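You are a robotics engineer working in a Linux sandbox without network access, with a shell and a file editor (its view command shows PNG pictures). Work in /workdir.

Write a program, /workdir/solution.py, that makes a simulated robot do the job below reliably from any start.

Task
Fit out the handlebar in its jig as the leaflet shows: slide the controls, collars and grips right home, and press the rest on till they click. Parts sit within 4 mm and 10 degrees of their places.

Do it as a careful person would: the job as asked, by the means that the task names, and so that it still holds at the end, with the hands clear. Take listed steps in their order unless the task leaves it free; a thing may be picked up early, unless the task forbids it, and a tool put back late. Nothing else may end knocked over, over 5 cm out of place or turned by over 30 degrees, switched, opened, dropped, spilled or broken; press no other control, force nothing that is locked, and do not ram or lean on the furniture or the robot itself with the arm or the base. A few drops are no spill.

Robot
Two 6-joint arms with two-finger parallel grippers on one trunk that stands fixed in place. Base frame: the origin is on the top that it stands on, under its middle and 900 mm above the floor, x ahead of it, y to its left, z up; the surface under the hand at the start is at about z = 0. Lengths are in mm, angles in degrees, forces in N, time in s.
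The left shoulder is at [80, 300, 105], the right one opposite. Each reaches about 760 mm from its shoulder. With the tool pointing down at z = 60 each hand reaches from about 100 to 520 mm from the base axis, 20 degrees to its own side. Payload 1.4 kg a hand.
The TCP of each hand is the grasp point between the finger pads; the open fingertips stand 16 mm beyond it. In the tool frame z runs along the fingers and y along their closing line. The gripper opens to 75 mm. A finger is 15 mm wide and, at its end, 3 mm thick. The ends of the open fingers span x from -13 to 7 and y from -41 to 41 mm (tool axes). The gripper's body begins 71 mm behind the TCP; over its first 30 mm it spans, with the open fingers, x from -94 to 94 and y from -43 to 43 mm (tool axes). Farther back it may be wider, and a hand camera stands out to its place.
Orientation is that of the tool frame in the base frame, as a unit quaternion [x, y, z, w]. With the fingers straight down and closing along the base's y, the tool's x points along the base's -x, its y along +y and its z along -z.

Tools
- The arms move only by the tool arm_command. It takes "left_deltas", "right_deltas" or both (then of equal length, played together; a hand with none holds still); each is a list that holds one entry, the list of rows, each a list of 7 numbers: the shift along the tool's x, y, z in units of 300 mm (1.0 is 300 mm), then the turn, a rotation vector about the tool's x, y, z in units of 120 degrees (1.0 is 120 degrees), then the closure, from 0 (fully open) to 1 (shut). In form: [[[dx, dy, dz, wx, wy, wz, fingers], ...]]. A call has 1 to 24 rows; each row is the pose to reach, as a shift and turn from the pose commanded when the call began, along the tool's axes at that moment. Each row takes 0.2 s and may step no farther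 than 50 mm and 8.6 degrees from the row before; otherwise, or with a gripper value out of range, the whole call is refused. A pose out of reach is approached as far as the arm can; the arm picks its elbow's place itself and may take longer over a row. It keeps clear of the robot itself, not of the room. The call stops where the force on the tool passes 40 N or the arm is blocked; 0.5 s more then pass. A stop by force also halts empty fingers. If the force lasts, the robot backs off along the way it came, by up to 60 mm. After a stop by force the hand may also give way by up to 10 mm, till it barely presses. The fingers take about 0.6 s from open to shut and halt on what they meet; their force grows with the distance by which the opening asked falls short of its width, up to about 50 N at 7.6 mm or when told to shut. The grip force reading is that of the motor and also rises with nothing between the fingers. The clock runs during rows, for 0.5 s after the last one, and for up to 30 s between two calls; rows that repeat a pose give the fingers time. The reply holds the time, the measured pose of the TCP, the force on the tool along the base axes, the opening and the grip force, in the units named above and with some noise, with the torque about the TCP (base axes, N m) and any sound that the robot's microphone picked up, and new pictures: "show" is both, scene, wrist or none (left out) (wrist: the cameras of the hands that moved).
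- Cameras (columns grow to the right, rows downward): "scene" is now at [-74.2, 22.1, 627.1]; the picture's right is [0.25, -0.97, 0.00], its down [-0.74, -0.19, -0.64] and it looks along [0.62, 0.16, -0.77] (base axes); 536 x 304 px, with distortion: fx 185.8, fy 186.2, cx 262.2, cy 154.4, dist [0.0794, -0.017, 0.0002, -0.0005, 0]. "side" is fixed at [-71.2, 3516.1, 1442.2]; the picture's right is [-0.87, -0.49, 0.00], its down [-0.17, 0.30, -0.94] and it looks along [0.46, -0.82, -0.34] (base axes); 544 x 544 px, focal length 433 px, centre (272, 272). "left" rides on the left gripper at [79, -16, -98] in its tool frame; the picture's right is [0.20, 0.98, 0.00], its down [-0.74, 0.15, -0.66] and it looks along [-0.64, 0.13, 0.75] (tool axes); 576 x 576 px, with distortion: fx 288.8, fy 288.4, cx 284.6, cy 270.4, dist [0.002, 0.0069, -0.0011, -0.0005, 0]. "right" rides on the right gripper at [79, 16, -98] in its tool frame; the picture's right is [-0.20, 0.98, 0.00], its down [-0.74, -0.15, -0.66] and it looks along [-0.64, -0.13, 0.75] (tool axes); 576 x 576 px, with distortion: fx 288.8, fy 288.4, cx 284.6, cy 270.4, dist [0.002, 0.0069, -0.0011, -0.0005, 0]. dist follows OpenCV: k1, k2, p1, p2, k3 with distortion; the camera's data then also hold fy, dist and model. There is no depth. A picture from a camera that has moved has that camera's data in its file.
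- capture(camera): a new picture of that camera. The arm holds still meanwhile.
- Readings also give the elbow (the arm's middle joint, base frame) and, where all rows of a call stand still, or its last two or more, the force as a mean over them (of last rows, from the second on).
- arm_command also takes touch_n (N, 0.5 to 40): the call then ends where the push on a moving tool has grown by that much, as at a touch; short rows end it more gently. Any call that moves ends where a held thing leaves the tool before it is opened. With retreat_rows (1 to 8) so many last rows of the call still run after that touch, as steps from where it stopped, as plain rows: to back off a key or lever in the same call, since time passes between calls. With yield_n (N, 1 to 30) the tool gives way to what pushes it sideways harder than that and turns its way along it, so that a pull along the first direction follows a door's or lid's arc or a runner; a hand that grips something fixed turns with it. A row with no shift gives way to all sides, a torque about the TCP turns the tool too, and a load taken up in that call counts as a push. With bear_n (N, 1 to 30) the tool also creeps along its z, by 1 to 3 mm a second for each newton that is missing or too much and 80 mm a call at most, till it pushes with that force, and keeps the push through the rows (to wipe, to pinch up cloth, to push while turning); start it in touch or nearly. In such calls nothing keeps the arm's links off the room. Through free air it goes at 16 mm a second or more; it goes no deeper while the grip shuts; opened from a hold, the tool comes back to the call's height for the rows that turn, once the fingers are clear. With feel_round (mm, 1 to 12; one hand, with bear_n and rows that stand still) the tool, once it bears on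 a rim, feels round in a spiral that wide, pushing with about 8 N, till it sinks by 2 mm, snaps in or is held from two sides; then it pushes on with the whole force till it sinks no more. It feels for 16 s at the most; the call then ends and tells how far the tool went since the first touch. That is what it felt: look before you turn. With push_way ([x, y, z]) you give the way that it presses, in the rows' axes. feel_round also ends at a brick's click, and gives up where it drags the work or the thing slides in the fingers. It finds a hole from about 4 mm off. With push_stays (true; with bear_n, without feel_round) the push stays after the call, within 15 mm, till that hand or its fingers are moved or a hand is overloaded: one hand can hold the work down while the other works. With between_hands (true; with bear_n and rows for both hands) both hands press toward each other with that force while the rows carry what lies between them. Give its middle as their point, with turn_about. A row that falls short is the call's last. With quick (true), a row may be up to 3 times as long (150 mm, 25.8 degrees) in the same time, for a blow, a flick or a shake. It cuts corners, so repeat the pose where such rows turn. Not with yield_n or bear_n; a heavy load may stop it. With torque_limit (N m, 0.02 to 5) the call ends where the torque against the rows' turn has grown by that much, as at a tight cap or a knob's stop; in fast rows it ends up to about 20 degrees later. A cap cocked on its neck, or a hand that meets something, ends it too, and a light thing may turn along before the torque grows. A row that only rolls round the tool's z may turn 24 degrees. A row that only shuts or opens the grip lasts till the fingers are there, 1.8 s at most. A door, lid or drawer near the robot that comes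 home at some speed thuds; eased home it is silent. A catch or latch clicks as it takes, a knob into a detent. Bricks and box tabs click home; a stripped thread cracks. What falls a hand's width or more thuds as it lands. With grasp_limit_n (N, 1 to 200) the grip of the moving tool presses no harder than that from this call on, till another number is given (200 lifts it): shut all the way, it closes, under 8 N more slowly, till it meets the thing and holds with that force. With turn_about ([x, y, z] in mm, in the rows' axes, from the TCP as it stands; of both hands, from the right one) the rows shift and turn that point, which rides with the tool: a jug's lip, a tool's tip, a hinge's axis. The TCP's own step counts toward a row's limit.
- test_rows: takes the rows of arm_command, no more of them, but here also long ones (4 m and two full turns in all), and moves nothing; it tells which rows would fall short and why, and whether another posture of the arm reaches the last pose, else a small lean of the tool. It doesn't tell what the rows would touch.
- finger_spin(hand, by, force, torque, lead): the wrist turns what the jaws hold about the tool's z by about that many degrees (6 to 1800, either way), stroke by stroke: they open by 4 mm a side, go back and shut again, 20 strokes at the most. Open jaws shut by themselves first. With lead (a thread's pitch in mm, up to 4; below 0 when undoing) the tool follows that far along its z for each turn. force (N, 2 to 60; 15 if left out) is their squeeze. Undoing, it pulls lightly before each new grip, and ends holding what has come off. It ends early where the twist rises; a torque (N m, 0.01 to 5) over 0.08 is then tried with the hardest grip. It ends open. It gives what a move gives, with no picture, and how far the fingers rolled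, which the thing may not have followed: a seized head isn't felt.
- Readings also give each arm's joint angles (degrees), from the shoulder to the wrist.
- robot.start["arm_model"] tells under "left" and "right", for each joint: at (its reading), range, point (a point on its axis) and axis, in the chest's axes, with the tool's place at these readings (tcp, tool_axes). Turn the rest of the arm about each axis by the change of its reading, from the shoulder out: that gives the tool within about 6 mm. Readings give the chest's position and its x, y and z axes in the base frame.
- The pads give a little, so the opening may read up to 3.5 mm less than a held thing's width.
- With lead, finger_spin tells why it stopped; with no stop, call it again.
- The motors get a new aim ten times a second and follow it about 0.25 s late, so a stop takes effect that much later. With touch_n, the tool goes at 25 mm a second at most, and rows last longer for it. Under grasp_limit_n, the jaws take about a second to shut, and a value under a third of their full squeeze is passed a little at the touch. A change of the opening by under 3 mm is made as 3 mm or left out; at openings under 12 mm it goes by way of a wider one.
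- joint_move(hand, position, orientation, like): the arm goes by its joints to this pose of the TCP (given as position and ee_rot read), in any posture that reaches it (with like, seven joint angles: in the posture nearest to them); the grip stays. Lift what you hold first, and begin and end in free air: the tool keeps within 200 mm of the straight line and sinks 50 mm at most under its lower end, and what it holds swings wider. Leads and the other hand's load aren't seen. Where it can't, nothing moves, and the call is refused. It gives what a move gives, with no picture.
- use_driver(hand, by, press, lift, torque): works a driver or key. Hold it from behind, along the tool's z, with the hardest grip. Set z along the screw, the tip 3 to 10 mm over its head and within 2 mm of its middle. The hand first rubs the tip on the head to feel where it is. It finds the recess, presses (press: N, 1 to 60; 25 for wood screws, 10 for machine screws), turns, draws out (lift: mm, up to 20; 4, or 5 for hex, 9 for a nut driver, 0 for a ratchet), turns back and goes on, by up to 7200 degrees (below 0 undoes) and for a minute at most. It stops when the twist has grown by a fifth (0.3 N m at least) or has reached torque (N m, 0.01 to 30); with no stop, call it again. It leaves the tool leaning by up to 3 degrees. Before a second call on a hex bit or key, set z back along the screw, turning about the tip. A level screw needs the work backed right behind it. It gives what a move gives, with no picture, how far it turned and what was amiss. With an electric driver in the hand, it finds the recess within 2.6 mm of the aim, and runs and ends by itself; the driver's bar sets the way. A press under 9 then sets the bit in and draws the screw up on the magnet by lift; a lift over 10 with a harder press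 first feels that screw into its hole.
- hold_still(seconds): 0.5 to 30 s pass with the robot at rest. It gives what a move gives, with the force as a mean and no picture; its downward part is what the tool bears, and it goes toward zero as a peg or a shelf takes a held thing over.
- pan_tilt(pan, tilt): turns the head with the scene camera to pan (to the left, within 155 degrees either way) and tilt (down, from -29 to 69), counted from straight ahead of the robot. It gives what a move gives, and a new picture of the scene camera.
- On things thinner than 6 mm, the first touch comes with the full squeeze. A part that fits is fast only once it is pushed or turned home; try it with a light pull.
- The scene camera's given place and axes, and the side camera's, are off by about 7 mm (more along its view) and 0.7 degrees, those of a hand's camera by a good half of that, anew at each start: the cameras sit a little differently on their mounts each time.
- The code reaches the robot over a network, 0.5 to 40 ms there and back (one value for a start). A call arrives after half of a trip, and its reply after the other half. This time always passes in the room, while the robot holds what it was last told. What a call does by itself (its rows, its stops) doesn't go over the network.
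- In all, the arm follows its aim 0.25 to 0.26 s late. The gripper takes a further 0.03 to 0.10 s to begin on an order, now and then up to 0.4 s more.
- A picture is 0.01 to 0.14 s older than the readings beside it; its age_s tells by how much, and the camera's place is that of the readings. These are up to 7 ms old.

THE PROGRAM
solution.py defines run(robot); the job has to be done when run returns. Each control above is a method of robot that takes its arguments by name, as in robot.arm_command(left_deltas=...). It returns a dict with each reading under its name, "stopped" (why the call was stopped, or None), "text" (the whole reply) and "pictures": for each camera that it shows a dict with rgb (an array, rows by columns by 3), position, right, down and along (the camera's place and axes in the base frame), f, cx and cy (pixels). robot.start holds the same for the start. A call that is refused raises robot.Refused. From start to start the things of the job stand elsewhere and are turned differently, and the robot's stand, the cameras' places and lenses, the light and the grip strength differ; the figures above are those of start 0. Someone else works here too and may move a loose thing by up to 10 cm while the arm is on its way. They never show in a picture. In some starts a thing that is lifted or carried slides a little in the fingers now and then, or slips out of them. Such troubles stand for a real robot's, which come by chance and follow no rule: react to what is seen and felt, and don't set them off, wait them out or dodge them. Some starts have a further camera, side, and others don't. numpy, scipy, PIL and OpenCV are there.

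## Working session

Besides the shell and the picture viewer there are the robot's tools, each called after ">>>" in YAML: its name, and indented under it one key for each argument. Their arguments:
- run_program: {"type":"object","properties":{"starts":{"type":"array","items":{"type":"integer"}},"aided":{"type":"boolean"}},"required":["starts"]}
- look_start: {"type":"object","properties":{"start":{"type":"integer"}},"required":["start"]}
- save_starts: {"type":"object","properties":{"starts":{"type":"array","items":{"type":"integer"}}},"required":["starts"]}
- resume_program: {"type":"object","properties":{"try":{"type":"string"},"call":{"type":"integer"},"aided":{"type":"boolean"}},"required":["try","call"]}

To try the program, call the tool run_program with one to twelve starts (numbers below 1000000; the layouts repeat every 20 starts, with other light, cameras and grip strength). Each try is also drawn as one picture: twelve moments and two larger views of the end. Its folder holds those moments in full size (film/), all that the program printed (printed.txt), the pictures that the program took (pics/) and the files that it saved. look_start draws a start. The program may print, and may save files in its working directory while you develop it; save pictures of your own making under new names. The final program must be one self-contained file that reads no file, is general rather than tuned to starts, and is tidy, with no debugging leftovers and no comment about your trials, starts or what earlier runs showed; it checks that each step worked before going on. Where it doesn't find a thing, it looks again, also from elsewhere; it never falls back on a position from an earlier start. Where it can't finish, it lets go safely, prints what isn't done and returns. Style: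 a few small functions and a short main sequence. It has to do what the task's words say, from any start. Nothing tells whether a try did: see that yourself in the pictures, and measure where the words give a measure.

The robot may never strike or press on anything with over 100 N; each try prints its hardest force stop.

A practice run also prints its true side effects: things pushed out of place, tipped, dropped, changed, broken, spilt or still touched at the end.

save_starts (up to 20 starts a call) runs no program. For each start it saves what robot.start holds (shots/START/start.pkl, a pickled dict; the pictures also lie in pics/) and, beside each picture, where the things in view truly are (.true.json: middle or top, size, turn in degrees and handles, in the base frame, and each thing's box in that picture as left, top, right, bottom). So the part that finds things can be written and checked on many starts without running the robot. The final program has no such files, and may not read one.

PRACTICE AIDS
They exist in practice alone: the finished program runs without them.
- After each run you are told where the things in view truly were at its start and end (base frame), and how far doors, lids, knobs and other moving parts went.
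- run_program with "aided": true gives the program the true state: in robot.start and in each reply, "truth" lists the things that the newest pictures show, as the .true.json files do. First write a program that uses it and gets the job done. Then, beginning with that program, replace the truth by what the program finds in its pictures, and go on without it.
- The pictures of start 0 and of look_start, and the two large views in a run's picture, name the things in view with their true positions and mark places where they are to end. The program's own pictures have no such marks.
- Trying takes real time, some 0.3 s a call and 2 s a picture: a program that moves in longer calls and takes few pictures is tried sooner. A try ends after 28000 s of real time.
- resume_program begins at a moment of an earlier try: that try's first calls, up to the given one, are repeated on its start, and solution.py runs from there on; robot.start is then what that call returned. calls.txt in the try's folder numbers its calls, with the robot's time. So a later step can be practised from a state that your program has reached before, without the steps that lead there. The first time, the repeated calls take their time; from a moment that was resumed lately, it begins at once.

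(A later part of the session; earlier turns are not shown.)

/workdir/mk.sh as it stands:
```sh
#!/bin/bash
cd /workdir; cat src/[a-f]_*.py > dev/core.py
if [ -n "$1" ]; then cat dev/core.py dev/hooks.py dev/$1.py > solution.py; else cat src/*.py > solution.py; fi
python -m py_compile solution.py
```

```bash
cd /workdir && cat src/c_picture.py src/d_arm.py src/e_looking.py
```

```text
# ---------------------------------------------------------------- pictures

class Picture:
    """An undistorted picture of a hand camera. Poses and points are in the camera's axes."""

    def __init__(self, shot):
        self.f = np.array([shot["f"], shot.get("fy", shot["f"])])
        self.centre = np.array([shot["cx"], shot["cy"]]) - 0.5
        self.size = shot["rgb"].shape[1::-1]
        K = np.array([[self.f[0], 0, self.centre[0]], [0, self.f[1], self.centre[1]], [0, 0, 1]])
        maps = cv2.initUndistortRectifyMap(K, np.array(shot.get("dist", np.zeros(5))), None, K, self.size, cv2.CV_32FC1)
        self.rgb = cv2.remap(shot["rgb"], *maps, cv2.INTER_CUBIC, borderMode=cv2.BORDER_REPLICATE)
        tone = cv2.GaussianBlur(np.sqrt(self.rgb.astype(np.float32) + 10), (0, 0), 0.7)
        self.gx, self.gy = cv2.Scharr(tone, -1, 1, 0) / 32, cv2.Scharr(tone, -1, 0, 1) / 32
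        xx, yy, xy = (self.gx ** 2).sum(2), (self.gy ** 2).sum(2), (self.gx * self.gy).sum(2)
        grain = np.dstack([xx - yy, 2 * xy]) / (xx + yy + 0.1)[..., None]
        self.grain = {blur: cv2.GaussianBlur(grain, (0, 0), blur) for blur in (4, 2, 1)}

    def project(self, points):
        return points[..., :2] / np.maximum(points[..., 2:], 1e-3) * self.f + self.centre

    def likeness(self, colour):
        """How like the colour each pixel is, with the brightest grey in the picture taken for white."""
        rgb, colour = cv2.GaussianBlur(self.rgb.astype(np.float32), (0, 0), 1) + 8, np.float32(colour)
        rgb /= rgb[rgb.min(2) >= np.percentile(rgb.min(2), 85)].mean(0)
        value = rgb.max(2)
        tint = ((rgb / value[..., None] - colour / colour.max()) ** 2).sum(2)
        return np.exp(-tint / 0.07 - np.log(value / colour.max()) ** 2 / 0.3)

    def uncovered(self, blockers):
        """1 for each pixel that shows none of the blockers, else 0."""
        mask = np.ones(self.size[::-1], np.float32)
        for shape, T in blockers:
            quads = carry(T, shape.quads[shape.facing(inv(T)[:3, 3])])
            for quad in np.int32(self.project(quads[(quads[..., 2] > 5).all(1)]).round()):
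                cv2.fillConvexPoly(mask, quad, 0)
        return mask

    def visible(self, group, T, others):
        """Outline points of a group of (shape, pose) at T that are in plain view, with the edges' normals."""
        placed, found = [(shape, T @ at) for shape, at in group], []
        for shape, at in placed:
            points, ways = shape.outline(inv(at)[:3, 3], 3.5 / self.f[0])
            found.append(np.c_[carry(at, points), ways @ at[:3, :3].T])
        found = np.concatenate(found)
        pixels = self.project(found[:, :3])
        found = found[(found[:, 2] > 30) & ((pixels > 5) & (pixels < np.subtract(self.size, 6))).all(1)]
        points, ways = np.hsplit(found[~hidden(found[:, :3], placed + others)], 2)
        along = unit(ways[:, :2] * points[:, 2:] - points[:, :2] * ways[:, 2:])
        return carry(inv(T), points), np.c_[-along[:, 1], along[:, 0]]

    def search(self, points, normals, T, spread):
        """The pose within the spread round T at which most points fall on edges of their own direction."""
        keep = slice(None, None, 1 + len(points) // 200)
        points, (a, b) = points[keep], normals[keep].T
        root, best = np.linalg.cholesky(spread), np.zeros((1, 6))
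        moves = np.concatenate([np.tile(np.eye(3)[:, None], (1, len(points), 1)), np.cross(np.eye(3)[:, None], points)])
        moves = (root.T @ (moves @ T[:3, :3].T).reshape(6, -1)).astype(np.float32)
        for blur, jitter in ((4, 1.1), (2, 0.4), (2, 0.2), (1, 0.1)):
            tries = np.r_[best, best[RANDOM.integers(len(best), size=1200)] + RANDOM.normal(0, jitter, (1200, 6))]
            pixels = self.project(carry(T, points) + (tries @ moves).reshape(len(tries), -1, 3))
            grain = cv2.remap(self.grain[blur], pixels.astype(np.float32), None, cv2.INTER_LINEAR)
            score = (grain[..., 0] * (a * a - b * b) + grain[..., 1] * 2 * a * b).mean(1) - 0.003 * (tries ** 2).sum(1)
            best = tries[np.argsort(-score)[:40]]
        return T @ twist(root @ best[0])

    def nearest_edges(self, pixels, normals, reach):
        """How far along each normal the likeliest edge lies, and its strength."""
        steps = np.arange(-np.ceil(reach) - 1, np.ceil(reach) + 1.5)
        places = (pixels[:, None] + steps[:, None] * normals[:, None]).astype(np.float32)
        gx, gy = (cv2.remap(g, places, None, cv2.INTER_LINEAR) for g in (self.gx, self.gy))
        a, b = normals.T[..., None, None]
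        strength = np.maximum(norm(gx * a + gy * b, axis=2) - norm(gx * b - gy * a, axis=2), 0)
        before, here, after = strength[:, :-2], strength[:, 1:-1], strength[:, 2:]
        offset = steps[1:-1] + np.clip((before - after) / np.minimum(2 * (before - 2 * here + after), -1e-9), -1, 1)
        merit = ((here >= before) & (here > after)) * np.sqrt(here) * np.exp(-(offset / reach) ** 2)
        best = np.arange(len(pixels)), merit.argmax(1)
        return offset[best], here[best] * (merit[best] > 0)

    def fit(self, group, guess, spread, others):
        """Pose of a rigid group, its covariance, and the share of its outline that the picture bears out."""
        T, prior = guess, inv(spread)
        for stage, reach in enumerate((None, 4, 3, 2, 2, 1.5, 1.5)):
            if stage in (0, 1, 4):
                points, normals = self.visible(group, T, others)
                if len(points) < 12:
                    return guess, spread, 0.0
            if reach is None:
                T = self.search(points, normals, T, spread)
                continue
            pixels = self.project(carry(T, points))
            offset, strength = self.nearest_edges(pixels, normals, reach)
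            for _ in range(3):
                seen = carry(T, points)
                miss = offset + ((pixels - self.project(seen)) * normals).sum(1)
                slope = normals * self.f / seen[:, 2:]
                slope = np.c_[slope, -(slope * seen[:, :2]).sum(1) / seen[:, 2]] @ T[:3, :3]
                J = np.c_[slope, np.cross(points, slope)]
                weight = np.minimum(strength / 0.3, 1) / (1 + (3 * miss / reach) ** 2) / 2
                information = prior + J.T @ (J * weight[:, None])
                T = T @ twist(np.linalg.solve(information, J.T @ (weight * miss) + prior @ between(T, guess)))
        return T, inv(information), np.mean((abs(miss) < 1) & (strength > 0.1))


# ---------------------------------------------------------------- arms

JOINTS = [0, 1, 3, 4, 5, 6]
STIFFNESS = np.repeat([80e3, 10e3], 3)                   # of the joints, in N mm a radian
PLAY = np.radians([0.3, 0.3, 0.3, 0.5, 0.5, 0.7])        # what a joint's reading is off by from move to move
OPEN = 75.0


class Setback(Exception):
    """A step did not work."""


def friction(q):
    """How far friction keeps each joint behind its aim; the shoulder's grows with its load."""
    return np.radians([0.3, 0.72 + 0.72 * np.sin(q[1]), 0.85, 0.7, 0.75, 0.65])


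class Arm:
    """An arm whose flaws (place of its foot, joint offsets, play) are learnt from its pictures of the jig."""

    def __init__(self, robot, side):
        self.robot, self.side, self.outward = robot, side, 1 if side == "left" else -1
        model = robot.start["arm_model"][side]
        self.rest, self.limits = np.radians(model["at"])[JOINTS], np.radians(model["range"])[JOINTS]
        pivots = np.array(model["point"])[JOINTS]
        self.axes, self.pivots = unit(np.array(model["axis"])[JOINTS]), pivots - pivots[0]
        self.tcp = pose(model["tcp"] - pivots[0], Rotation.from_matrix(np.transpose(model["tool_axes"])).as_matrix())
        self.foot = pose(pivots[0] + robot.start["chest position"])
        self.base, self.located = pose((-280, 0, TABLE)), False
        self.flaws = np.zeros(18)
        self.spread = np.diag(np.r_[30, 30, 12, np.radians([0.7, 0.7, 5] + [2] * 6), PLAY] ** 2)
        self.q, self.aim, self.lag, self.sag = self.rest, self.rest, np.zeros(6), np.zeros(6)
        self.asked, self.held, self.hold = OPEN, None, np.eye(4)
        self.note(robot.start)
        self.mount = self.find_mount(robot.start["pictures"][side])

    def note(self, reply):
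        """Takes over the readings; the play of each joint that has moved is unknown again."""
        q = np.radians(reply[self.side + "_joint angles"])[JOINTS]
        self.read = pose(reply[self.side + "_position"], Rotation.from_quat(reply[self.side + "_ee_rot"]).as_matrix())
        kept = np.r_[np.ones(12), np.exp(-abs(q - self.q) / np.radians(6))]
        self.flaws *= kept
        self.spread = self.spread * np.outer(kept, kept) + np.diag((1.02 - kept ** 2) * np.r_[np.zeros(12), PLAY] ** 2)
        self.spread[:6, :6] += doubt(0.1, 0.01)
        self.q, self.opening, self.force = q, reply[self.side + "_opening"], np.array(reply[self.side + "_force"])

    def find_mount(self, shot):
        """Where the camera truly sits on the tool, from how it sees the fingers."""
        stated = pose(shot["position"], Rotation.from_matrix(np.c_[shot["right"], shot["down"], shot["along"]]).as_matrix())
        guess = inv(stated) @ self.read
        beyond = [(Shape(box(-110, 20, 90, -101, -50)), guess)]
        return inv(Picture(shot).fit(fingers(self.opening), guess, doubt(4, 0.3), beyond)[0])

    def chain(self, q):
        """The tool's pose from the foot at these joint angles, and its Jacobian in the tool's axes."""
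        T, axes, pivots = np.eye(4), [], []
        for axis, pivot, angle in zip(self.axes, self.pivots, q - self.rest):
            axes.append(T[:3, :3] @ axis)
            pivots.append(carry(T, pivot))
            R = cv2.Rodrigues(axis * angle)[0]
            T = T @ pose(pivot - R @ pivot, R)
        T = T @ self.tcp
        return T, np.c_[np.cross(axes, T[:3, 3] - pivots) @ T[:3, :3], axes @ T[:3, :3]].T

    def tool(self, q=None, flaws=None):
        """Where the tool truly is at these readings."""
        q, flaws = self.q if q is None else q, self.flaws if flaws is None else flaws
        return self.base @ self.foot @ twist(flaws[:6]) @ self.chain(q + flaws[6:12] + flaws[12:])[0]

    def joints(self, goal, near=None):
        """The readings at which the tool is at the goal; at a joint's limit it gives up its turn first."""
        offsets, goal = self.flaws[6:12] + self.flaws[12:], inv(self.base @ self.foot @ twist(self.flaws[:6])) @ goal
        q = np.array([-np.arctan2(goal[1, 3], goal[0, 3]), 0.4, 1.8, 0.9, 1.57, 0]) if near is None else near
        weight, (low, high) = np.repeat([1, 20], 3), self.limits.T + [[0.02], [-0.02]]
        for _ in range(30):
            T, J = self.chain(q + offsets)
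            J, miss = J * weight[:, None], between(T, goal) * weight
            step = np.linalg.solve(J.T @ J + np.eye(6), J.T @ miss)
            J[:, ((q <= low) & (step < 0)) | ((q >= high) & (step > 0))] = 0
            step = np.linalg.solve(J.T @ J + np.eye(6), J.T @ miss)
            q = np.clip(q + step * min(1, 0.4 / (abs(step).max() + 1e-9)), low, high)
            if abs(step).max() < 1e-3:
                break
        return q

    def leeway(self, goal):
        """Degrees left to the nearest joint limit with the tool at the goal; below 0 if it is out of reach."""
        q = self.joints(goal)
        miss = between(self.tool(q), goal)
        return np.degrees(min((q - self.limits[:, 0]).min(), (self.limits[:, 1] - q).min()) - norm(miss[3:])) - norm(miss[:3])

    def line(self, first, last):
        """Joint angles from first to last that take the tool along a straight line and turn it evenly."""
        start, goal = self.tool(first), self.tool(last)
        way, path = between(start, goal), []
        for share in np.linspace(0, 1, 2 + int(norm(way[:3]) / 12 + abs(last - first).max() / 0.15)):
            q = first + share * (last - first)
            T = start @ twist(share * way)
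            path.append(self.joints(T if norm(way[3:]) < 0.3 else pose(T[:3, 3], self.tool(q)[:3, :3]), q))
        return path

    def load(self, q, force):
        """How far the aims must lie beyond the joints for the held part, or the fingertips, to push with this force."""
        force = force @ self.tool(q)[:3, :3]
        point = (self.hold if self.held else FINGERTIP)[:3, 3]
        return self.chain(q)[1].T @ np.r_[force, np.cross(point, force)] / STIFFNESS

    def course(self, path, pace, force=np.zeros(3), shake=0.0):
        """Aims, one for each row, that lead through the joint angles of the path at pace mm a row.

        Each lies ahead by what friction and the push take. A fading shake at the end frees the joints of friction.
        """
        q, aims, paces, band = self.q, [self.aim], [], friction(path[-1])
        for goal, speed in zip(path, np.broadcast_to(pace, len(path))):
            load = self.sag + self.load(goal, force)
            for there in np.linspace(q, goal, 2 + int(abs(goal - q).max() / 0.03))[1:]:
                self.lag, q = np.clip(self.lag + 20 * (there - q), -band, band), there
                aims.append(q + load + self.lag)
                paces.append(speed)
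        poses = [self.chain(aim)[0] for aim in aims]
        steps = np.array([between(A, B) for A, B in zip(poses, poses[1:])])
        cost = np.maximum(norm(steps[:, :3], axis=1) / paces, norm(steps[:, 3:], axis=1) / 0.12)
        cost = np.cumsum(np.r_[0, cost + 1e-6])
        marks = np.linspace(0, cost[-1], 2 + int(cost[-1]))[1:]
        aims = list(np.transpose([np.interp(marks, cost, column) for column in np.transpose(aims)]))
        if shake:
            swings = np.linspace(shake, 0.85, 6) * np.tile([1, -1], 3)
            aims += [q + load + swing * band * [1, 1, -1, 1, 1, 1] for swing in swings.repeat(2)] + [q + load]
            self.lag = np.zeros(6)
        return np.clip(aims, *self.limits.T)

    def rows(self, aims):
        start, scale = self.chain(self.aim)[0], np.repeat([300, np.radians(120)], 3)
        return [[*map(float, between(start, self.chain(aim)[0]) / scale), 1 - self.asked / OPEN] for aim in aims]

    def follow(self, path, pace, shake=0.0):
        """Moves through free air, and learns from where the joints come to rest how far they hang."""
        play({self: self.course(path, pace, shake=shake)}, wait=3)
        miss, band = self.aim - self.q - self.lag - self.sag, friction(self.q)
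        if abs(miss).max() > np.radians(3):
            play({self: self.course([self.q], 10)})
            raise Setback("the hand met something on its way")
        chance = np.clip(miss / 2, -0.003, 0.003)
        self.sag, self.lag = np.clip(self.sag + miss - chance, -0.025, 0.025), np.clip(self.lag + chance, -band, band)

    def way_to(self, goal):
        return self.line(self.q, self.joints(goal, self.q))

    def move(self, goal, pace=8, shake=0.0):
        self.follow(self.way_to(goal), pace, shake)

    def grip(self, opening, **options):
        self.asked = float(np.clip(opening, 0, OPEN))
        play({self: [self.aim]}, wait=2, **options)

    def learn(self, picture, group, others):
        """Fits the group, which stands fast in the world, and corrects the flaws by it."""
        def view(flaws):
            return inv(self.tool(flaws=flaws) @ self.mount)
        guess = view(self.flaws)
        J = np.transpose([between(guess, view(self.flaws + 1e-4 * e)) / 1e-4 for e in np.eye(18)])
        spread = J @ self.spread @ J.T
        T, left, quality = picture.fit(group, guess, spread, others)
        if quality > 0.5:
            gain = self.spread @ J.T @ inv(spread)
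            for _ in range(3):
                self.flaws = self.flaws + gain @ between(view(self.flaws), T)
            self.spread = self.spread - gain @ (spread - left) @ gain.T
        return quality


def play(courses, wait=0, **options):
    """Takes one arm or both through their aims and then waits so many rows. Returns the last reply, with all sounds."""
    count, heard = max(map(len, courses.values())) + wait, ""
    for first in range(0, count, 24):
        aims = {arm: [course[min(i, len(course) - 1)] for i in range(first, min(first + 24, count))]
                for arm, course in courses.items()}
        rows = {arm.side + "_deltas": [arm.rows(aims[arm])] for arm in courses}
        reply = next(iter(courses)).robot.arm_command(**rows, **options)
        heard += str(reply.get("heard"))
        for arm in courses:
            arm.note(reply)
            arm.aim, arm.lag = (arm.q, np.zeros(6)) if reply["stopped"] else (aims[arm][-1], arm.lag)
        if reply["stopped"]:
            raise Setback("the hand was stopped")
    return dict(reply, heard=heard)


# ---------------------------------------------------------------- looking

FIELD = np.dstack(np.mgrid[-170:170:4, -440:440:4])      # where things are looked for


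def scenery(parts, but=None):
    return [(JIG, np.eye(4))] + [(part.shape, part.pose) for part in parts if part.pose is not None and part is not but]


class View(Picture):
    """A new picture of an arm's camera, with the camera's pose in the world."""

    def __init__(self, arm):
        super().__init__(play({arm: [arm.aim]}, wait=1, show="wrist")["pictures"][arm.side])
        self.camera = arm.tool() @ arm.mount
        self.hand = [(shape, inv(arm.mount) @ T) for shape, T in hand(arm.opening)]

    def blockers(self, things):
        return self.hand + [(shape, inv(self.camera) @ T) for shape, T in things]

    def shown(self, shape, T, things):
        """How much of the outline of a shape at T is in plain view."""
        return len(self.visible([(shape, np.eye(4))], inv(self.camera) @ T, self.blockers(things))[0])

    def measure(self, shape, guess, spread, things):
        """The pose of a shape near the guess, and how well the picture bears it out."""
        T, _, quality = self.fit([(shape, np.eye(4))], inv(self.camera) @ guess, spread, self.blockers(things))
        return self.camera @ T, quality


def spot(views, colours, lying, yaws, things, count):
    """Scores and poses at which a thing's coloured points fall best on their colours; yaws are in order of likelihood."""
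    masks = [view.uncovered(view.blockers(things)) for view in views]
    votes = np.zeros((len(yaws), *FIELD.shape[:2], 2), np.float32)
    for points, colour in colours:
        maps = [np.dstack([view.likeness(colour) * mask, mask]) for view, mask in zip(views, masks)]
        for point in carry(lying, points):
            level, plane = np.dstack([FIELD, np.full(FIELD.shape[:2], point[2])]), 0
            for view, values in zip(views, maps):
                seen = carry(inv(view.camera), level).astype(np.float32)
                weight = (seen[..., 2:] > 30) / (1 + (seen[..., 2:] / 300) ** 4) / len(points)
                plane = plane + weight * cv2.remap(values, view.project(seen).astype(np.float32), None, cv2.INTER_LINEAR)
            for layer, yaw in zip(votes, yaws):
                layer += np.roll(plane, -np.int32(np.round(carry(turn("z", yaw), point)[:2] / 4)), (0, 1))
    apart = abs((yaws[:, None] - yaws + 180) % 360 - 180)
    score, found = votes[..., 0] / (votes[..., 1] + 0.4) * (1 - apart[0] / 900)[:, None, None], []
    for _ in range(count):
        k, i, j = np.unravel_index(score.argmax(), score.shape)
        found.append((score[k, i, j], pose((*FIELD[i, j], 0)) @ turn("z", yaws[k]) @ lying))
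        score[apart[k] <= 30, max(i - 4, 0):i + 5, max(j - 4, 0):j + 5] = 0
    return found


def find_jig(arm, view):
    """Moves the world's origin to the jig, if the picture shows it."""
    yaws = np.array(sorted(range(-40, 41, 4), key=abs))
    fits = [view.measure(JIG, T, doubt(10, 3), []) for _, T in spot([view], JIG_COLOURS, np.eye(4), yaws, [], 4)]
    T, quality = max(fits, key=lambda fit: fit[1])
    if quality > 0.55 and view.shown(JIG, T, []) > 300:
        origin = pose((*T[:2, 3], 0)) @ turn("z", heading(T))
        arm.base, arm.located = inv(origin) @ arm.base, True


def find(part, views, parts):
    """Looks for the part on the mat, by its colour and then by its outline. Returns whether it is there."""
    things, best = scenery(parts, part), 0
    yaws = heading(part.home) + np.array(sorted(range(-180, 180, 15), key=abs))
    colours = [(skin[RANDOM.choice(len(skin), 24)], colour) for skin, colour in zip(part.shape.skins, part.colours)]
    part.pose = None
    for score, guess in spot(views, colours, shifted(part.lying, UP * MAT), yaws, things, 8):
        nearest = sorted(views, key=lambda view: -view.shown(part.shape, guess, things))[:3]
        fits = [view.measure(part.shape, guess, doubt((5, 5, 1), (0.5, 0.5, 10)), things) for view in nearest]
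        weights = np.array([quality ** 4 + 1e-6 for _, quality in fits])
        quality = np.average([quality for _, quality in fits], weights=weights)
        merit = score * quality * (1 - 0.3 * (part.on_bar and guess[1, 3] * part.way[1] > 60))
        if score > 0.2 and quality > 0.5 and merit > best:
            part.pose = guess @ twist(np.average([between(guess, T) for T, _ in fits], 0, weights))
            best = merit
    return part.pose is not None
```

```bash
cd /workdir && cat dev/src_v1/f_job.py; echo -------; cat dev/e3.py; echo -------; cat dev/hooks.py; echo ------; cat dev/sim.py; echo -----; cat dev/t18.py; echo ----; cat dev/t19.py; echo ---; cat dev/rp.py; cat dev/lg.sh
```

```text
# ---------------------------------------------------------------- moving among the things

def shifted(T, by):
    return pose(by) @ T


def scenery(parts, but=None):
    return [(JIG, np.eye(4))] + [(part.shape, part.pose) for part in parts if part.pose is not None and part is not but]


def hand(arm, opening):
    """The hand's solids in the tool's frame."""
    return arm.fingers(opening) + [(PALM, np.eye(4))]


def clearances(arm, tools, opening, things):
    """For each tool pose the least gap between the hand, with what it holds, and anything else."""
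    solids = hand(arm, opening) + [(CAMERA, arm.mount)] + ([(arm.held.shape, arm.hold)] if arm.held else [])
    points = np.concatenate([carry(T, shape.skin[::7 if shape is PALM else 2]) for shape, T in solids])
    points = np.array([carry(T, points) for T in tools])
    gaps = cKDTree(np.concatenate([carry(T, shape.skin) for shape, T in things])).query(points, distance_upper_bound=15)[0]
    height = points[..., 2] - MAT
    return np.min([gaps, height, AHEAD + height / 5 - points[..., 0]], axis=(0, 2)).clip(max=15)


def travel(arm, goal, parts):
    """Takes the tool to the goal by the first way that is clear: direct, or up, over and down."""
    def over(q, height, ahead):
        T = arm.tool(q)
        return arm.joints(pose((min(T[0, 3], ahead), T[1, 3], max(T[2, 3], height)), T[:3, :3]), q)
    end, things, ways = arm.joints(goal), scenery(parts, arm.held), []
    for height, ahead in [(h, x) for h in (MAT, -20, 20, 50, 80, 110) for x in (AHEAD, 70)]:
        stops = [arm.q, over(arm.q, height, ahead), over(end, height, ahead), end]
        legs = [arm.line(first, last) for first, last in zip(stops, stops[1:])]
        gaps = clearances(arm, map(arm.tool, np.concatenate(legs)), max(arm.opening, arm.asked), things)
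        wanted = min(13, gaps[0] - 0.5, gaps[-1] - 0.5)
        ways.append((gaps.min() - wanted, legs))
        if gaps.min() >= wanted:
            break
    shortfall, legs = max(ways, key=lambda way: way[0])
    if shortfall < -abs(wanted) / 2:
        raise Setback("there is no clear way for the hand")
    for leg in legs:
        if abs(leg[-1] - leg[0]).max() > 0.005:
            arm.follow(leg, pace=30)


# ---------------------------------------------------------------- looking

def in_view(arm, things):
    """Things of the world and the hand's own solids, placed in the camera's axes."""
    world, tool = inv(arm.tool() @ arm.mount), inv(arm.mount)
    return [(shape, world @ T) for shape, T in things] + [(shape, tool @ T) for shape, T in hand(arm, arm.opening)]


def look(arm, parts):
    """Takes a picture, and corrects by it the arm's flaws and the hold on what the hand carries."""
    picture = Picture(play({arm: [arm.aim]}, wait=1, show="wrist")["pictures"][arm.side])
    if arm.held:
        arm.held.pose = arm.tool() @ arm.hold
    things = scenery(parts)
    picture.jig_quality = arm.learn(picture, things[:1], in_view(arm, things[1:]))
    if arm.held:
        arm.held.pose = arm.tool() @ arm.hold
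        picture.held_quality = measure(arm, picture, arm.held, doubt(2, 3), parts)
        arm.hold = inv(arm.tool()) @ arm.held.pose
    return picture


def measure(arm, picture, part, spread, parts):
    """Refines the part's pose by the picture and returns how well it fits."""
    camera = arm.tool() @ arm.mount
    others = in_view(arm, scenery(parts, part))
    T, _, quality = picture.fit([(part.shape, np.eye(4))], inv(camera) @ part.pose, spread, others)
    if quality > 0.5:
        part.pose = camera @ T
    return quality


# ---------------------------------------------------------------- picking

def levelled(T, height):
    """The upright pose at this height over the mat that is nearest to T."""
    return pose((T[0, 3], T[1, 3], MAT + height)) @ turn("z", np.degrees(np.arctan2(T[1, 0], T[0, 0])))


def plan_hold(arm, part, parts):
    """The hold, its width and the part's final pose that leave the most room at both ends."""
    def room(T, away, opening):
        tools = [T, shifted(T, away)]
        leeway = min(map(arm.leeway, tools)) - 3
        return min(leeway, clearances(arm, tools, opening, things).min()) if leeway > 0 else -99
    things, plans = scenery(parts, part), []
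    for rank, (hold, width) in enumerate(part.holds):
        first = min(room(part.pose @ hold, UP * 30, width + 12), 7)
        for spin in range(0, 360, 30) if part.shape in (KEY, SIGNAL) and first > 0 else [0]:
            home = part.home @ turn("z", spin)
            second = min(room(home @ hold, -part.way * (part.entry + 15), width + 4), 5)
            if first > 0 and second > 0:
                plans.append((np.log(first * second) - rank / len(part.holds) / 2, hold, width, home))
    if not plans:
        raise Setback(f"there is no room to take the {part.name}")
    return max(plans, key=lambda plan: plan[0])[1:]


def pick(arm, part, parts):
    hold, width, part.home = plan_hold(arm, part, parts)
    arm.asked = min(width + 12, OPEN)
    travel(arm, shifted(part.pose @ hold, UP * 30), parts)
    for height, spread in ((14, 6), (0, 3), (0, 2), (0, 2), (0, 2)):
        if measure(arm, look(arm, parts), part, doubt((spread, spread, 1), (0.7, 2 if part.shape is BRAKE else 0.7, 3)), parts) < 0.45:
            raise Setback(f"the {part.name} is not where it was")
        if norm(between(arm.tool(), part.pose @ hold)[:3]) < 1.3:
            break
        arm.move(shifted(part.pose @ hold, UP * height), pace=6)
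    arm.grip(0, grasp_limit_n=part.squeeze)
    if abs(arm.opening - width + 1.5) > 4:
        raise Setback(f"the fingers missed the {part.name}")
    arm.held, arm.hold = part, inv(arm.tool()) @ part.pose
    arm.hold[1, 3] = inv(hold)[1, 3]
    look(arm, parts)
    arm.move(shifted(arm.tool(), UP * 30))
    look(arm, parts)


# ---------------------------------------------------------------- fitting

def before_home(part, distance):
    return shifted(part.home, -part.way * distance)


def shortfall(part):
    """How far the part still has to go along its way."""
    return (part.home[:3, 3] - part.pose[:3, 3]) @ part.way


def align(arm, part, target, parts, tolerance):
    for attempt in range(5):
        arm.move(target @ inv(arm.hold), pace=6)
        look(arm, parts)
        miss = part.pose[:3, 3] - target[:3, 3]
        if norm(np.cross(miss, part.way)) < tolerance and norm(between(part.pose, target)[3:]) < 0.03:
            return


def push(targets, force, parts, pace=6, shake=1.6):
    """Takes each arm's part to its target, pushing along its way with this force."""
    reply = play({arm: arm.course(arm.way_to(target @ inv(arm.hold)), pace, arm.held.way * force, shake)
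                  for arm, target in targets.items()}, wait=3)
    for arm in targets:
        look(arm, parts)
    return reply


def let_go(arm, part, parts):
    play({arm: arm.course([arm.q], 6, shake=1.3)}, wait=1)
    arm.grip(arm.opening + 10)
    arm.held, part.fitted = None, True
    measure(arm, look(arm, parts), part, doubt(2, 3), parts)
    arm.move(shifted(arm.tool(), UP * 25 - arm.tool()[:3, 2] * 20))
    measure(arm, look(arm, parts), part, doubt(2, 3), parts)


def park(arm, parts):
    travel(arm, pose((-20, 350 * arm.outward - 70, 70)) @ pointing(-20 * arm.outward, 20), parts)
-------
def thread(arm, part, parts):
    travel(arm, before_home(part, part.entry + 15) @ inv(arm.hold), parts); look(arm, parts)
    for k, off in enumerate([(0, 0), (0, 0), (0, 1.5), (0, -1.5), (1.5, 0), (-1.5, 0)]):
        off = np.array([off[0], 0, off[1]])
        align(arm, part, shifted(before_home(part, part.entry + 5), off), parts, 0.8)
        log('push on', off); push({arm: shifted(before_home(part, part.entry - 6), off)}, 2, parts)
        if shortfall(part) < part.entry - 4: return
    raise Setback('does not go on')
def slide(arm, part, parts):
    force = 2
    for k in range(14):
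        s = shortfall(part); step = 14 if s > part.entry - 12 else 45
        log('slide', force); push({arm: before_home(part, max(s - step, 0))}, force, parts, shake=1.5 if s - step < 0 or force > 2 else 0)
        if shortfall(part) < 1.0 and force >= 6: return
        if s - shortfall(part) < step / 2: force += 2
        if force > 10: break
    log('NOT HOME')
def press(arm, part, parts):
    travel(arm, before_home(part, part.entry + 18) @ inv(arm.hold), parts); look(arm, parts)
    for k, off in enumerate([(0, 0), (0, 0), (0, 1), (0, -1), (1, 0), (-1, 0)]):
        off = np.array([off[0], off[1], 0])
        align(arm, part, shifted(before_home(part, part.entry + 4), off), parts, 0.6)
        log('set down', off); push({arm: shifted(before_home(part, part.entry - 2), off)}, 3, parts, pace=3, shake=0)
        log('shake'); push({arm: shifted(before_home(part, part.entry - 2), off)}, 3, parts, pace=3, shake=1.8)
        if shortfall(part) < part.entry - 1.5 or k in (1, 5): 
            for force in (8, 14, 20, 27):
                log('press', force); r = push({arm: before_home(part, 0)}, force, parts, shake=0)
                if 'click' in r['text']: return
    log('NO CLICK')
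def experiment(robot):
    arms, parts = known_setup(robot); n = which(robot); log('start', n)
    for arm in arms.values(): dev_survey(arm, parts)
    todo = parts[10:] if n in (2, 3) else parts[:10]
    for i, part in enumerate(todo):
        arm = arms[part.side]
        try:
            pick(arm, part, parts)
            if not part.on_bar: press(arm, part, parts)
            elif part.shape is CAP:
                travel(arm, before_home(part, 24) @ inv(arm.hold), parts); look(arm, parts)
                align(arm, part, before_home(part, 12), parts, 0.8)
                push({arm: before_home(part, 2)}, 2.5, parts)
                if part.side == 'right': continue
                for force in (6, 10, 14, 18, 22, 26, 30):
                    log('squeeze', force); push({a: before_home(a.held, 0) for a in arms.values()}, force, parts, shake=0)
                push({a: before_home(a.held, 0) for a in arms.values()}, 0, parts, shake=0)
                let_go(arms['right'], todo[i - 1], parts)
            else: thread(arm, part, parts); slide(arm, part, parts)
            let_go(arm, part, parts)
        except Setback as e:
            log('SETBACK', e); print(part.name, e)
            arm.grip(OPEN); arm.held = None; arm.move(shifted(arm.tool(), UP * 40))
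        if i + 1 == len(todo) or todo[i + 1].side != part.side: park(arm, parts)
-------


# ================= dev hooks
import pickle, time, traceback
np.set_printoptions(precision=1, suppress=True, linewidth=220)
LOG = open('log.txt', 'w'); REC = []; FITS = []; CALL = [0]; LAST = {}; ARMS = {}
def log(*a): print(f'[{CALL[0]}]', *a, file=LOG, flush=True)
SHAPES = {id(v): k for k, v in list(globals().items()) if isinstance(v, Shape)}; SHAPES.update({id(v): k for k, v in FINGERS.items()})
class Spy:
    def __init__(s, robot): s.robot, s.start, s.Refused = robot, robot.start, robot.Refused
    def __getattr__(s, name):
        def call(**kw):
            CALL[0] += 1
            t = time.time(); r = getattr(s.robot, name)(**kw); LAST['r'] = r; r['wall'] = (t, time.time())
            r['aims'] = {k: (a.aim.copy(), a.sag.copy()) for k, a in ARMS.items()}
            REC.append((name, kw, {k: ({c: {a: b for a, b in p.items() if a != 'rgb'} for c, p in v.items()} if k == 'pictures' else v) for k, v in r.items()}))
            extra = [l for l in r['text'].split('\n') if l.strip() and not l.startswith(('time', 'left_', 'right_', 'chest', 'head pan', 'left joints', 'right joints'))]
            if extra: log('TEXT', ' | '.join(extra)[:330])
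            return r
        return call
_fit = Picture.fit
def fit(s, group, guess, spread, others):
    out = _fit(s, group, guess, spread, others); nm = lambda g: [(SHAPES.get(id(a)), T) for a, T in g]
    FITS.append(dict(call=CALL[0], group=nm(group), guess=guess, spread=spread, others=nm(others), out=out))
    return out
Picture.fit = fit
def v6(T):
    v = between(np.eye(4), T); return np.r_[v[:3], np.degrees(v[3:])]
def truth(part):
    key = part.name.split()[-1]
    c = [t for t in LAST['r'].get('truth') or [] if key in t['name'] and (key not in ('grip', 'display') or t['name'].split()[-1] == key)]
    c.sort(key=lambda t: norm(np.array(t['centre']) - [250, 70, 94] - part.pose[:3, 3]))
    if not c: return ''
    sk = carry(part.pose, part.shape.skin); mid = (sk.min(0) + sk.max(0)) / 2
    return f"true-est {np.array(c[0]['centre']) - [250, 70, 94] - mid} yaw {c[0]['yaw']} tilt {c[0]['tilt']}"
_measure = measure
def measure(arm, picture, part, spread, parts):
    q = _measure(arm, picture, part, spread, parts)
    rel = np.r_[part.pose[:3, 3] - part.home[:3, 3], v6(pose(R=part.pose[:3, :3] @ part.home[:3, :3].T))[3:]]
    log(f"{part.name} jq {getattr(picture, 'jig_quality', 0):.2f} q {q:.2f} rel", rel, 'tcp', carry(inv(part.pose), arm.tool()[:3, 3]), 'f', arm.force, 'op', arm.opening, truth(part))
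    return q
def dump():
    pickle.dump(dict(rec=REC, fits=FITS), open('rec.pkl', 'wb'))
KNOWN = {'light switch': (386, 102), 'bell': (378, 212), 'throttle': (320, -200), 'brake lever': (290, 292), 'right collar': (240, -204), 'left collar': (240, 308), 'right grip': (382, -254),
         'left grip': (382, 358), 'right end cap': (240, -252), 'left end cap': (240, 356), 'display': (378, 158), 'cover': (308, -276), 'key': (360, -174), 'lamp': (379, 267), 'right signal': (336, -142), 'left signal': (388, -142)}
def known_setup(robot):
    parts = leaflet(); arms = {s: Arm(robot, s) for s in ('left', 'right')}
    ARMS.update(arms)
    for p in parts: p.pose = pose(np.r_[np.subtract(KNOWN[p.name], (250, 70)), MAT + p.rest], p.home[:3, :3])
    for p in parts:
        if p.shape is BRAKE: p.pose = p.pose @ turn('y', 7)
    for a in arms.values(): a.foot = pose((-250, -70, -94)) @ a.foot; log('mount', v6(a.mount))
    return arms, parts
def dev_survey(arm, parts):
    o = arm.outward; home = arm.q.copy()
    for x, y, z, yaw, lean in [(230, 300*o, 190, 0, 20), (220, 170*o, 205, -10*o, 22), (215, 50*o, 205, -20*o, 25), (215, 50*o, 195, -70*o, 25), (225, 240*o, 170, -80*o, 30), (230, 350*o, 170, -20*o, 20)]:
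        T = pose((x - 250, y - 70, z - 94)) @ pointing(yaw, lean); lw = arm.leeway(T)
        arm.follow(arm.line(arm.q, arm.joints(T)), pace=35)
        before = arm.tool(); pic = look(arm, parts)
        log('survey', arm.side, round(lw), round(pic.jig_quality, 2), v6(inv(before) @ arm.tool()), 'foot', arm.flaws[:3], np.degrees(arm.flaws[3:12]))
def run(robot):
    t0 = time.process_time()
    try: experiment(Spy(robot))
    except Exception: log(traceback.format_exc()); print(traceback.format_exc()[-600:])
    log('cpu', time.process_time() - t0); dump()

def which(robot):
    import glob
    return STARTS.get(tuple(robot.start['left_position']))
STARTS = {(305.4, 294.0, 124.9): 0, (305.3, 292.4, 120.0): 1, (306.7, 293.5, 137.0): 2, (306.3, 293.7, 124.7): 3, (306.5, 293.1, 140.8): 4, (306.9, 293.4, 126.9): 5, (305.7, 293.8, 118.8): 6, (306.9, 294.3, 127.2): 7, (306.2, 293.4, 138.9): 8, (305.7, 294.0, 125.4): 9, (306.0, 293.2, 118.5): 10, (306.4, 293.1, 126.6): 11, (306.0, 294.1, 142.8): 12, (307.0, 293.1, 144.3): 13, (306.4, 294.0, 131.4): 14, (306.0, 294.3, 143.5): 15, (306.7, 294.0, 144.4): 16, (306.0, 293.8, 114.3): 17, (305.4, 293.6, 119.2): 18, (305.8, 293.5, 135.7): 19}
------
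# offline kinematic stand-in: perfect arm, no pictures; checks planning only.  usage: sim.py exp [start]
import pickle,time,sys,os
os.chdir('/tmp')
exec(open('/workdir/dev/core.py').read()); exec(open('/workdir/dev/hooks.py').read()); exec(open(f'/workdir/dev/{sys.argv[1]}.py').read())
class R: start=pickle.load(open('/workdir/shots/%s/start.pkl'%(sys.argv[2] if len(sys.argv)>2 else 0),'rb')); Refused=Exception
_course=Arm.course
def course(s,path,pace,force=np.zeros(3),shake=0):
    c=_course(s,path,pace,force,shake); s.next=np.array(path[-1]); P=[s.chain(a)[0] for a in [s.aim,*c]]
    st=np.array([between(A,B) for A,B in zip(P,P[1:])]); assert norm(st[:,:3],axis=1).max()<50 and norm(st[:,3:],axis=1).max()<0.15,st
    m=np.degrees(np.minimum(c-s.limits[:,0],s.limits[:,1]-c).min(0))
    if m.min()<0.1: print('   AT LIMIT',m,force)
    if pace==30: print('   leg',s.side,s.tool(s.next)[:3,3],round(s.leeway(s.tool(s.next))))
    return c
Arm.course=course
def play(courses,wait=0,**o):
    for a,c in courses.items(): a.aim=c[-1]; a.q=getattr(a,'next',a.q); a.opening=a.asked or a.width-1.5
    LAST['r']={}; return dict(stopped=None,text='click')
class Pc: jig_quality=1; held_quality=1
def look(arm,parts):
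    if arm.held: arm.held.pose=arm.tool()@arm.hold
    return Pc
def measure(*a): return 1
_plan=plan_hold
def plan_hold(arm,part,parts):
    h,w,home=_plan(arm,part,parts); print(part.name,'lean',round(np.degrees(np.arccos(-h[2,2]))),'yaw',round(np.degrees(np.arctan2(-h[0,1],h[1,1]))),w); arm.width=w; return h,w,home
dev_survey=lambda arm,parts: arm.follow([arm.joints(pose((-20,350*arm.outward-70,76))@pointing(-20*arm.outward,20))],35)
experiment(R)
-----
# offline test of the finder on recorded surveys
import sys,time,pickle; args=sys.argv[1:]; sys.argv=['x']; exec(open('/workdir/dev/rp.py').read().split("if __name__")[0]); np.set_printoptions(precision=1)
exec([l for l in open('dev/hooks.py').read().split('def known_setup')[0].split('def dump')[1].split('\n',2)[2:]][0])
ORDER=eval(args[0])
for n in map(int,args[1:]):
    t0=time.time(); R=Run(f'011_start{n}')
    class robot: start=pickle.load(open(f'shots/{n}/start.pkl','rb'))
    parts=leaflet(); views=[]; out=[]
    for side,base in (('left',0),('right',10)):
        arm=Arm(robot,side)
        for c in ORDER:
            def play(*a,**k):
                arm.note(R.rec[base+c-1][2]); return dict(pictures={side:R.shot(base+c)})
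            v=View(arm)
            if not arm.located: find_jig(arm,v); out.append(f'{side} {arm.located} {arm.base[:2,3]} {heading(arm.base):.0f}')
            if arm.located:
                q=arm.learn(v,scenery([]),v.hand); v.camera=arm.tool()@arm.mount; views.append(v); out.append('%.2f'%q)
    print(n,*out)
    res=[]
    for p in parts:
        if not find(p,views,parts): res.append(f'{p.name} MISSING'); continue
        e=min((p.pose[:2,3]-np.subtract(v,(250,70)) for k,v in KNOWN.items() if k==p.name or 'signal' in k and 'signal' in p.name),key=norm)
        dy=(heading(p.pose)-heading(p.home)+180)%360-180
        res.append(f'{p.name.split()[-1][:4]} {norm(e):.0f}'+(f'/{dy:.0f}' if abs(dy)>4 and p.shape not in (KEY,SIGNAL) else '')+('!!!' if norm(e)>8 else ''))
    print('    ',*res,'t %.0f'%(time.time()-t0))
----
src=open('/workdir/dev/t18.py').read().split("    res=[]")[0]
exec(src+'''
    for p in parts:
        if p.shape is not BRAKE: p.pose = pose(np.r_[np.subtract(KNOWN[p.name], (250, 70)), MAT], p.home[:3, :3])@p.lying
    part=parts[3]; things=scenery(parts,part); dots=part.shape.coloured
    yaws = heading(part.home) + np.array(sorted(range(-180, 180, 15), key=abs))
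    for sc,T in spot(views,[(dots[RANDOM.choice(len(dots), 24)], part.colour)],shifted(part.lying, UP * MAT),yaws,things,8): print('%.2f'%sc,T[:3,3],round(heading(T)))
    T=pose((40,222,MAT))@part.lying
    for v in views:
        uv=v.project(carry(inv(v.camera)@T,dots)).astype(np.float32)[None]
        print(v.shown(BRAKE,T,things),'%.2f'%cv2.remap(v.likeness(part.colour),uv,None,1).mean(),'%.2f'%v.measure(BRAKE,T,doubt((5,5,1),(.5,.5,10)),things)[1],end=' | ')
''')
---
# helpers for recorded runs: Run(name).shot(call) / .picture(call) / .fits ; CLI: rp.py out scale cols [-f] run:call[:x0,y0,x1,y1] ...
import pickle,sys,os,glob
exec(open('/workdir/dev/core.py').read()); np.set_printoptions(precision=1,suppress=True,linewidth=220)
def v6(T):
    v = between(np.eye(4), T); return np.r_[v[:3], np.degrees(v[3:])]
def shapes(g): return [((FINGERS[n] if n in FINGERS else globals()[n]),T) for n,T in g if n is not None]
class Run:
    def __init__(s,name):
        s.dir=f'/workdir/runs/{name}'; d=pickle.load(open(s.dir+'/rec.pkl','rb')); s.rec,s.fits=d['rec'],d['fits']
        files=sorted((f for f in glob.glob(s.dir+'/pics/*.png') if not os.path.basename(f).startswith('000')),key=lambda f:(int(os.path.basename(f).split('_')[0]),f))
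        calls=[(i+1,c) for i,(n,k,r) in enumerate(s.rec) for c in sorted(r.get('pictures') or {})]
        s.files=dict(zip(calls,files)); s.side={i:c for i,c in calls}
        if len(calls)!=len(files): print('pics',len(files),'calls',len(calls))
    def shot(s,call,side=None):
        side=side or s.side[call]; return dict(s.rec[call-1][2]['pictures'][side],rgb=cv2.imread(s.files[call,side])[...,::-1].copy())
    def picture(s,call,side=None): return Picture(s.shot(call,side))
def overlay(P,items,sc,box=None):
    x0,y0,x1,y1=box or (0,0,*P.size); im=cv2.resize(P.rgb[y0:y1,x0:x1,::-1],None,fx=sc,fy=sc,interpolation=cv2.INTER_CUBIC)
    for group,T,others,col in items:
        pts,_=P.visible(group,T,others)
        for u,v in (P.project(carry(T,pts))-(x0,y0)+0.5)*sc: cv2.circle(im,(int(u),int(v)),0 if sc<1.5 else 1,col,-1)
    return im[::-1,::-1].copy()
def sheet(out,ims,cols):
    H=max(i.shape[0] for i in ims); W=max(i.shape[1] for i in ims); ims=[cv2.copyMakeBorder(i,0,H-i.shape[0],0,W-i.shape[1],0) for i in ims]
    while len(ims)%cols: ims.append(np.zeros_like(ims[0]))
    cv2.imwrite(out,np.vstack([np.hstack(ims[r:r+cols]) for r in range(0,len(ims),cols)]))
if __name__=='__main__':
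    a=sys.argv[1:]; fit='-f' in a; a=[x for x in a if x!='-f']; runs={}; ims=[]; box=None
    for spec in a[3:]:
        p=spec.split(':')
        if p[0]: name=p[0]
        R=runs.get(name) or runs.setdefault(name,Run(name)); call=int(p[1])
        if len(p)>2: box=tuple(map(int,p[2].split(',')))
        items=[(shapes(f['group']),f['out'][0],shapes(f['others']),(0,255,255) if f['group'][0][0]=='JIG' else (255,0,255)) for f in R.fits if f['call']==call and fit]
        im=overlay(R.picture(call),items,float(a[1]),box); cv2.putText(im,f'{name[-2:]}:{call}',(3,14),0,0.5,(0,255,255),1); ims.append(im)
    sheet(a[0],ims,int(a[2]))
#!/bin/bash
# lg.sh run lo hi [step]
awk -v lo=$2 -v hi=$3 '{n=$1; gsub(/[][]/,"",n); if (n+0>=lo && n+0<=hi) print}' /workdir/runs/$1/log.txt | grep -v -E "survey|TEXT stops so far: [0-9]+$" | sed 's/light switch/switch/; s/brake lever/brake/; s/right /R/; s/left /L/; s/  */ /g; s/\[ /[/g; s/true-est/d/; s/\.0 tilt/ t/; s/yaw //' | cut -c1-${W:-190}
```

```bash
cd /workdir && export OMP_NUM_THREADS=1 OPENBLAS_NUM_THREADS=1 && ./mk.sh e4 && python dev/rp.py dev/o.png 1 4 011_start4:2 :4 :6 :8 :12 :14 :16 :18
```

```text
(no output)
```

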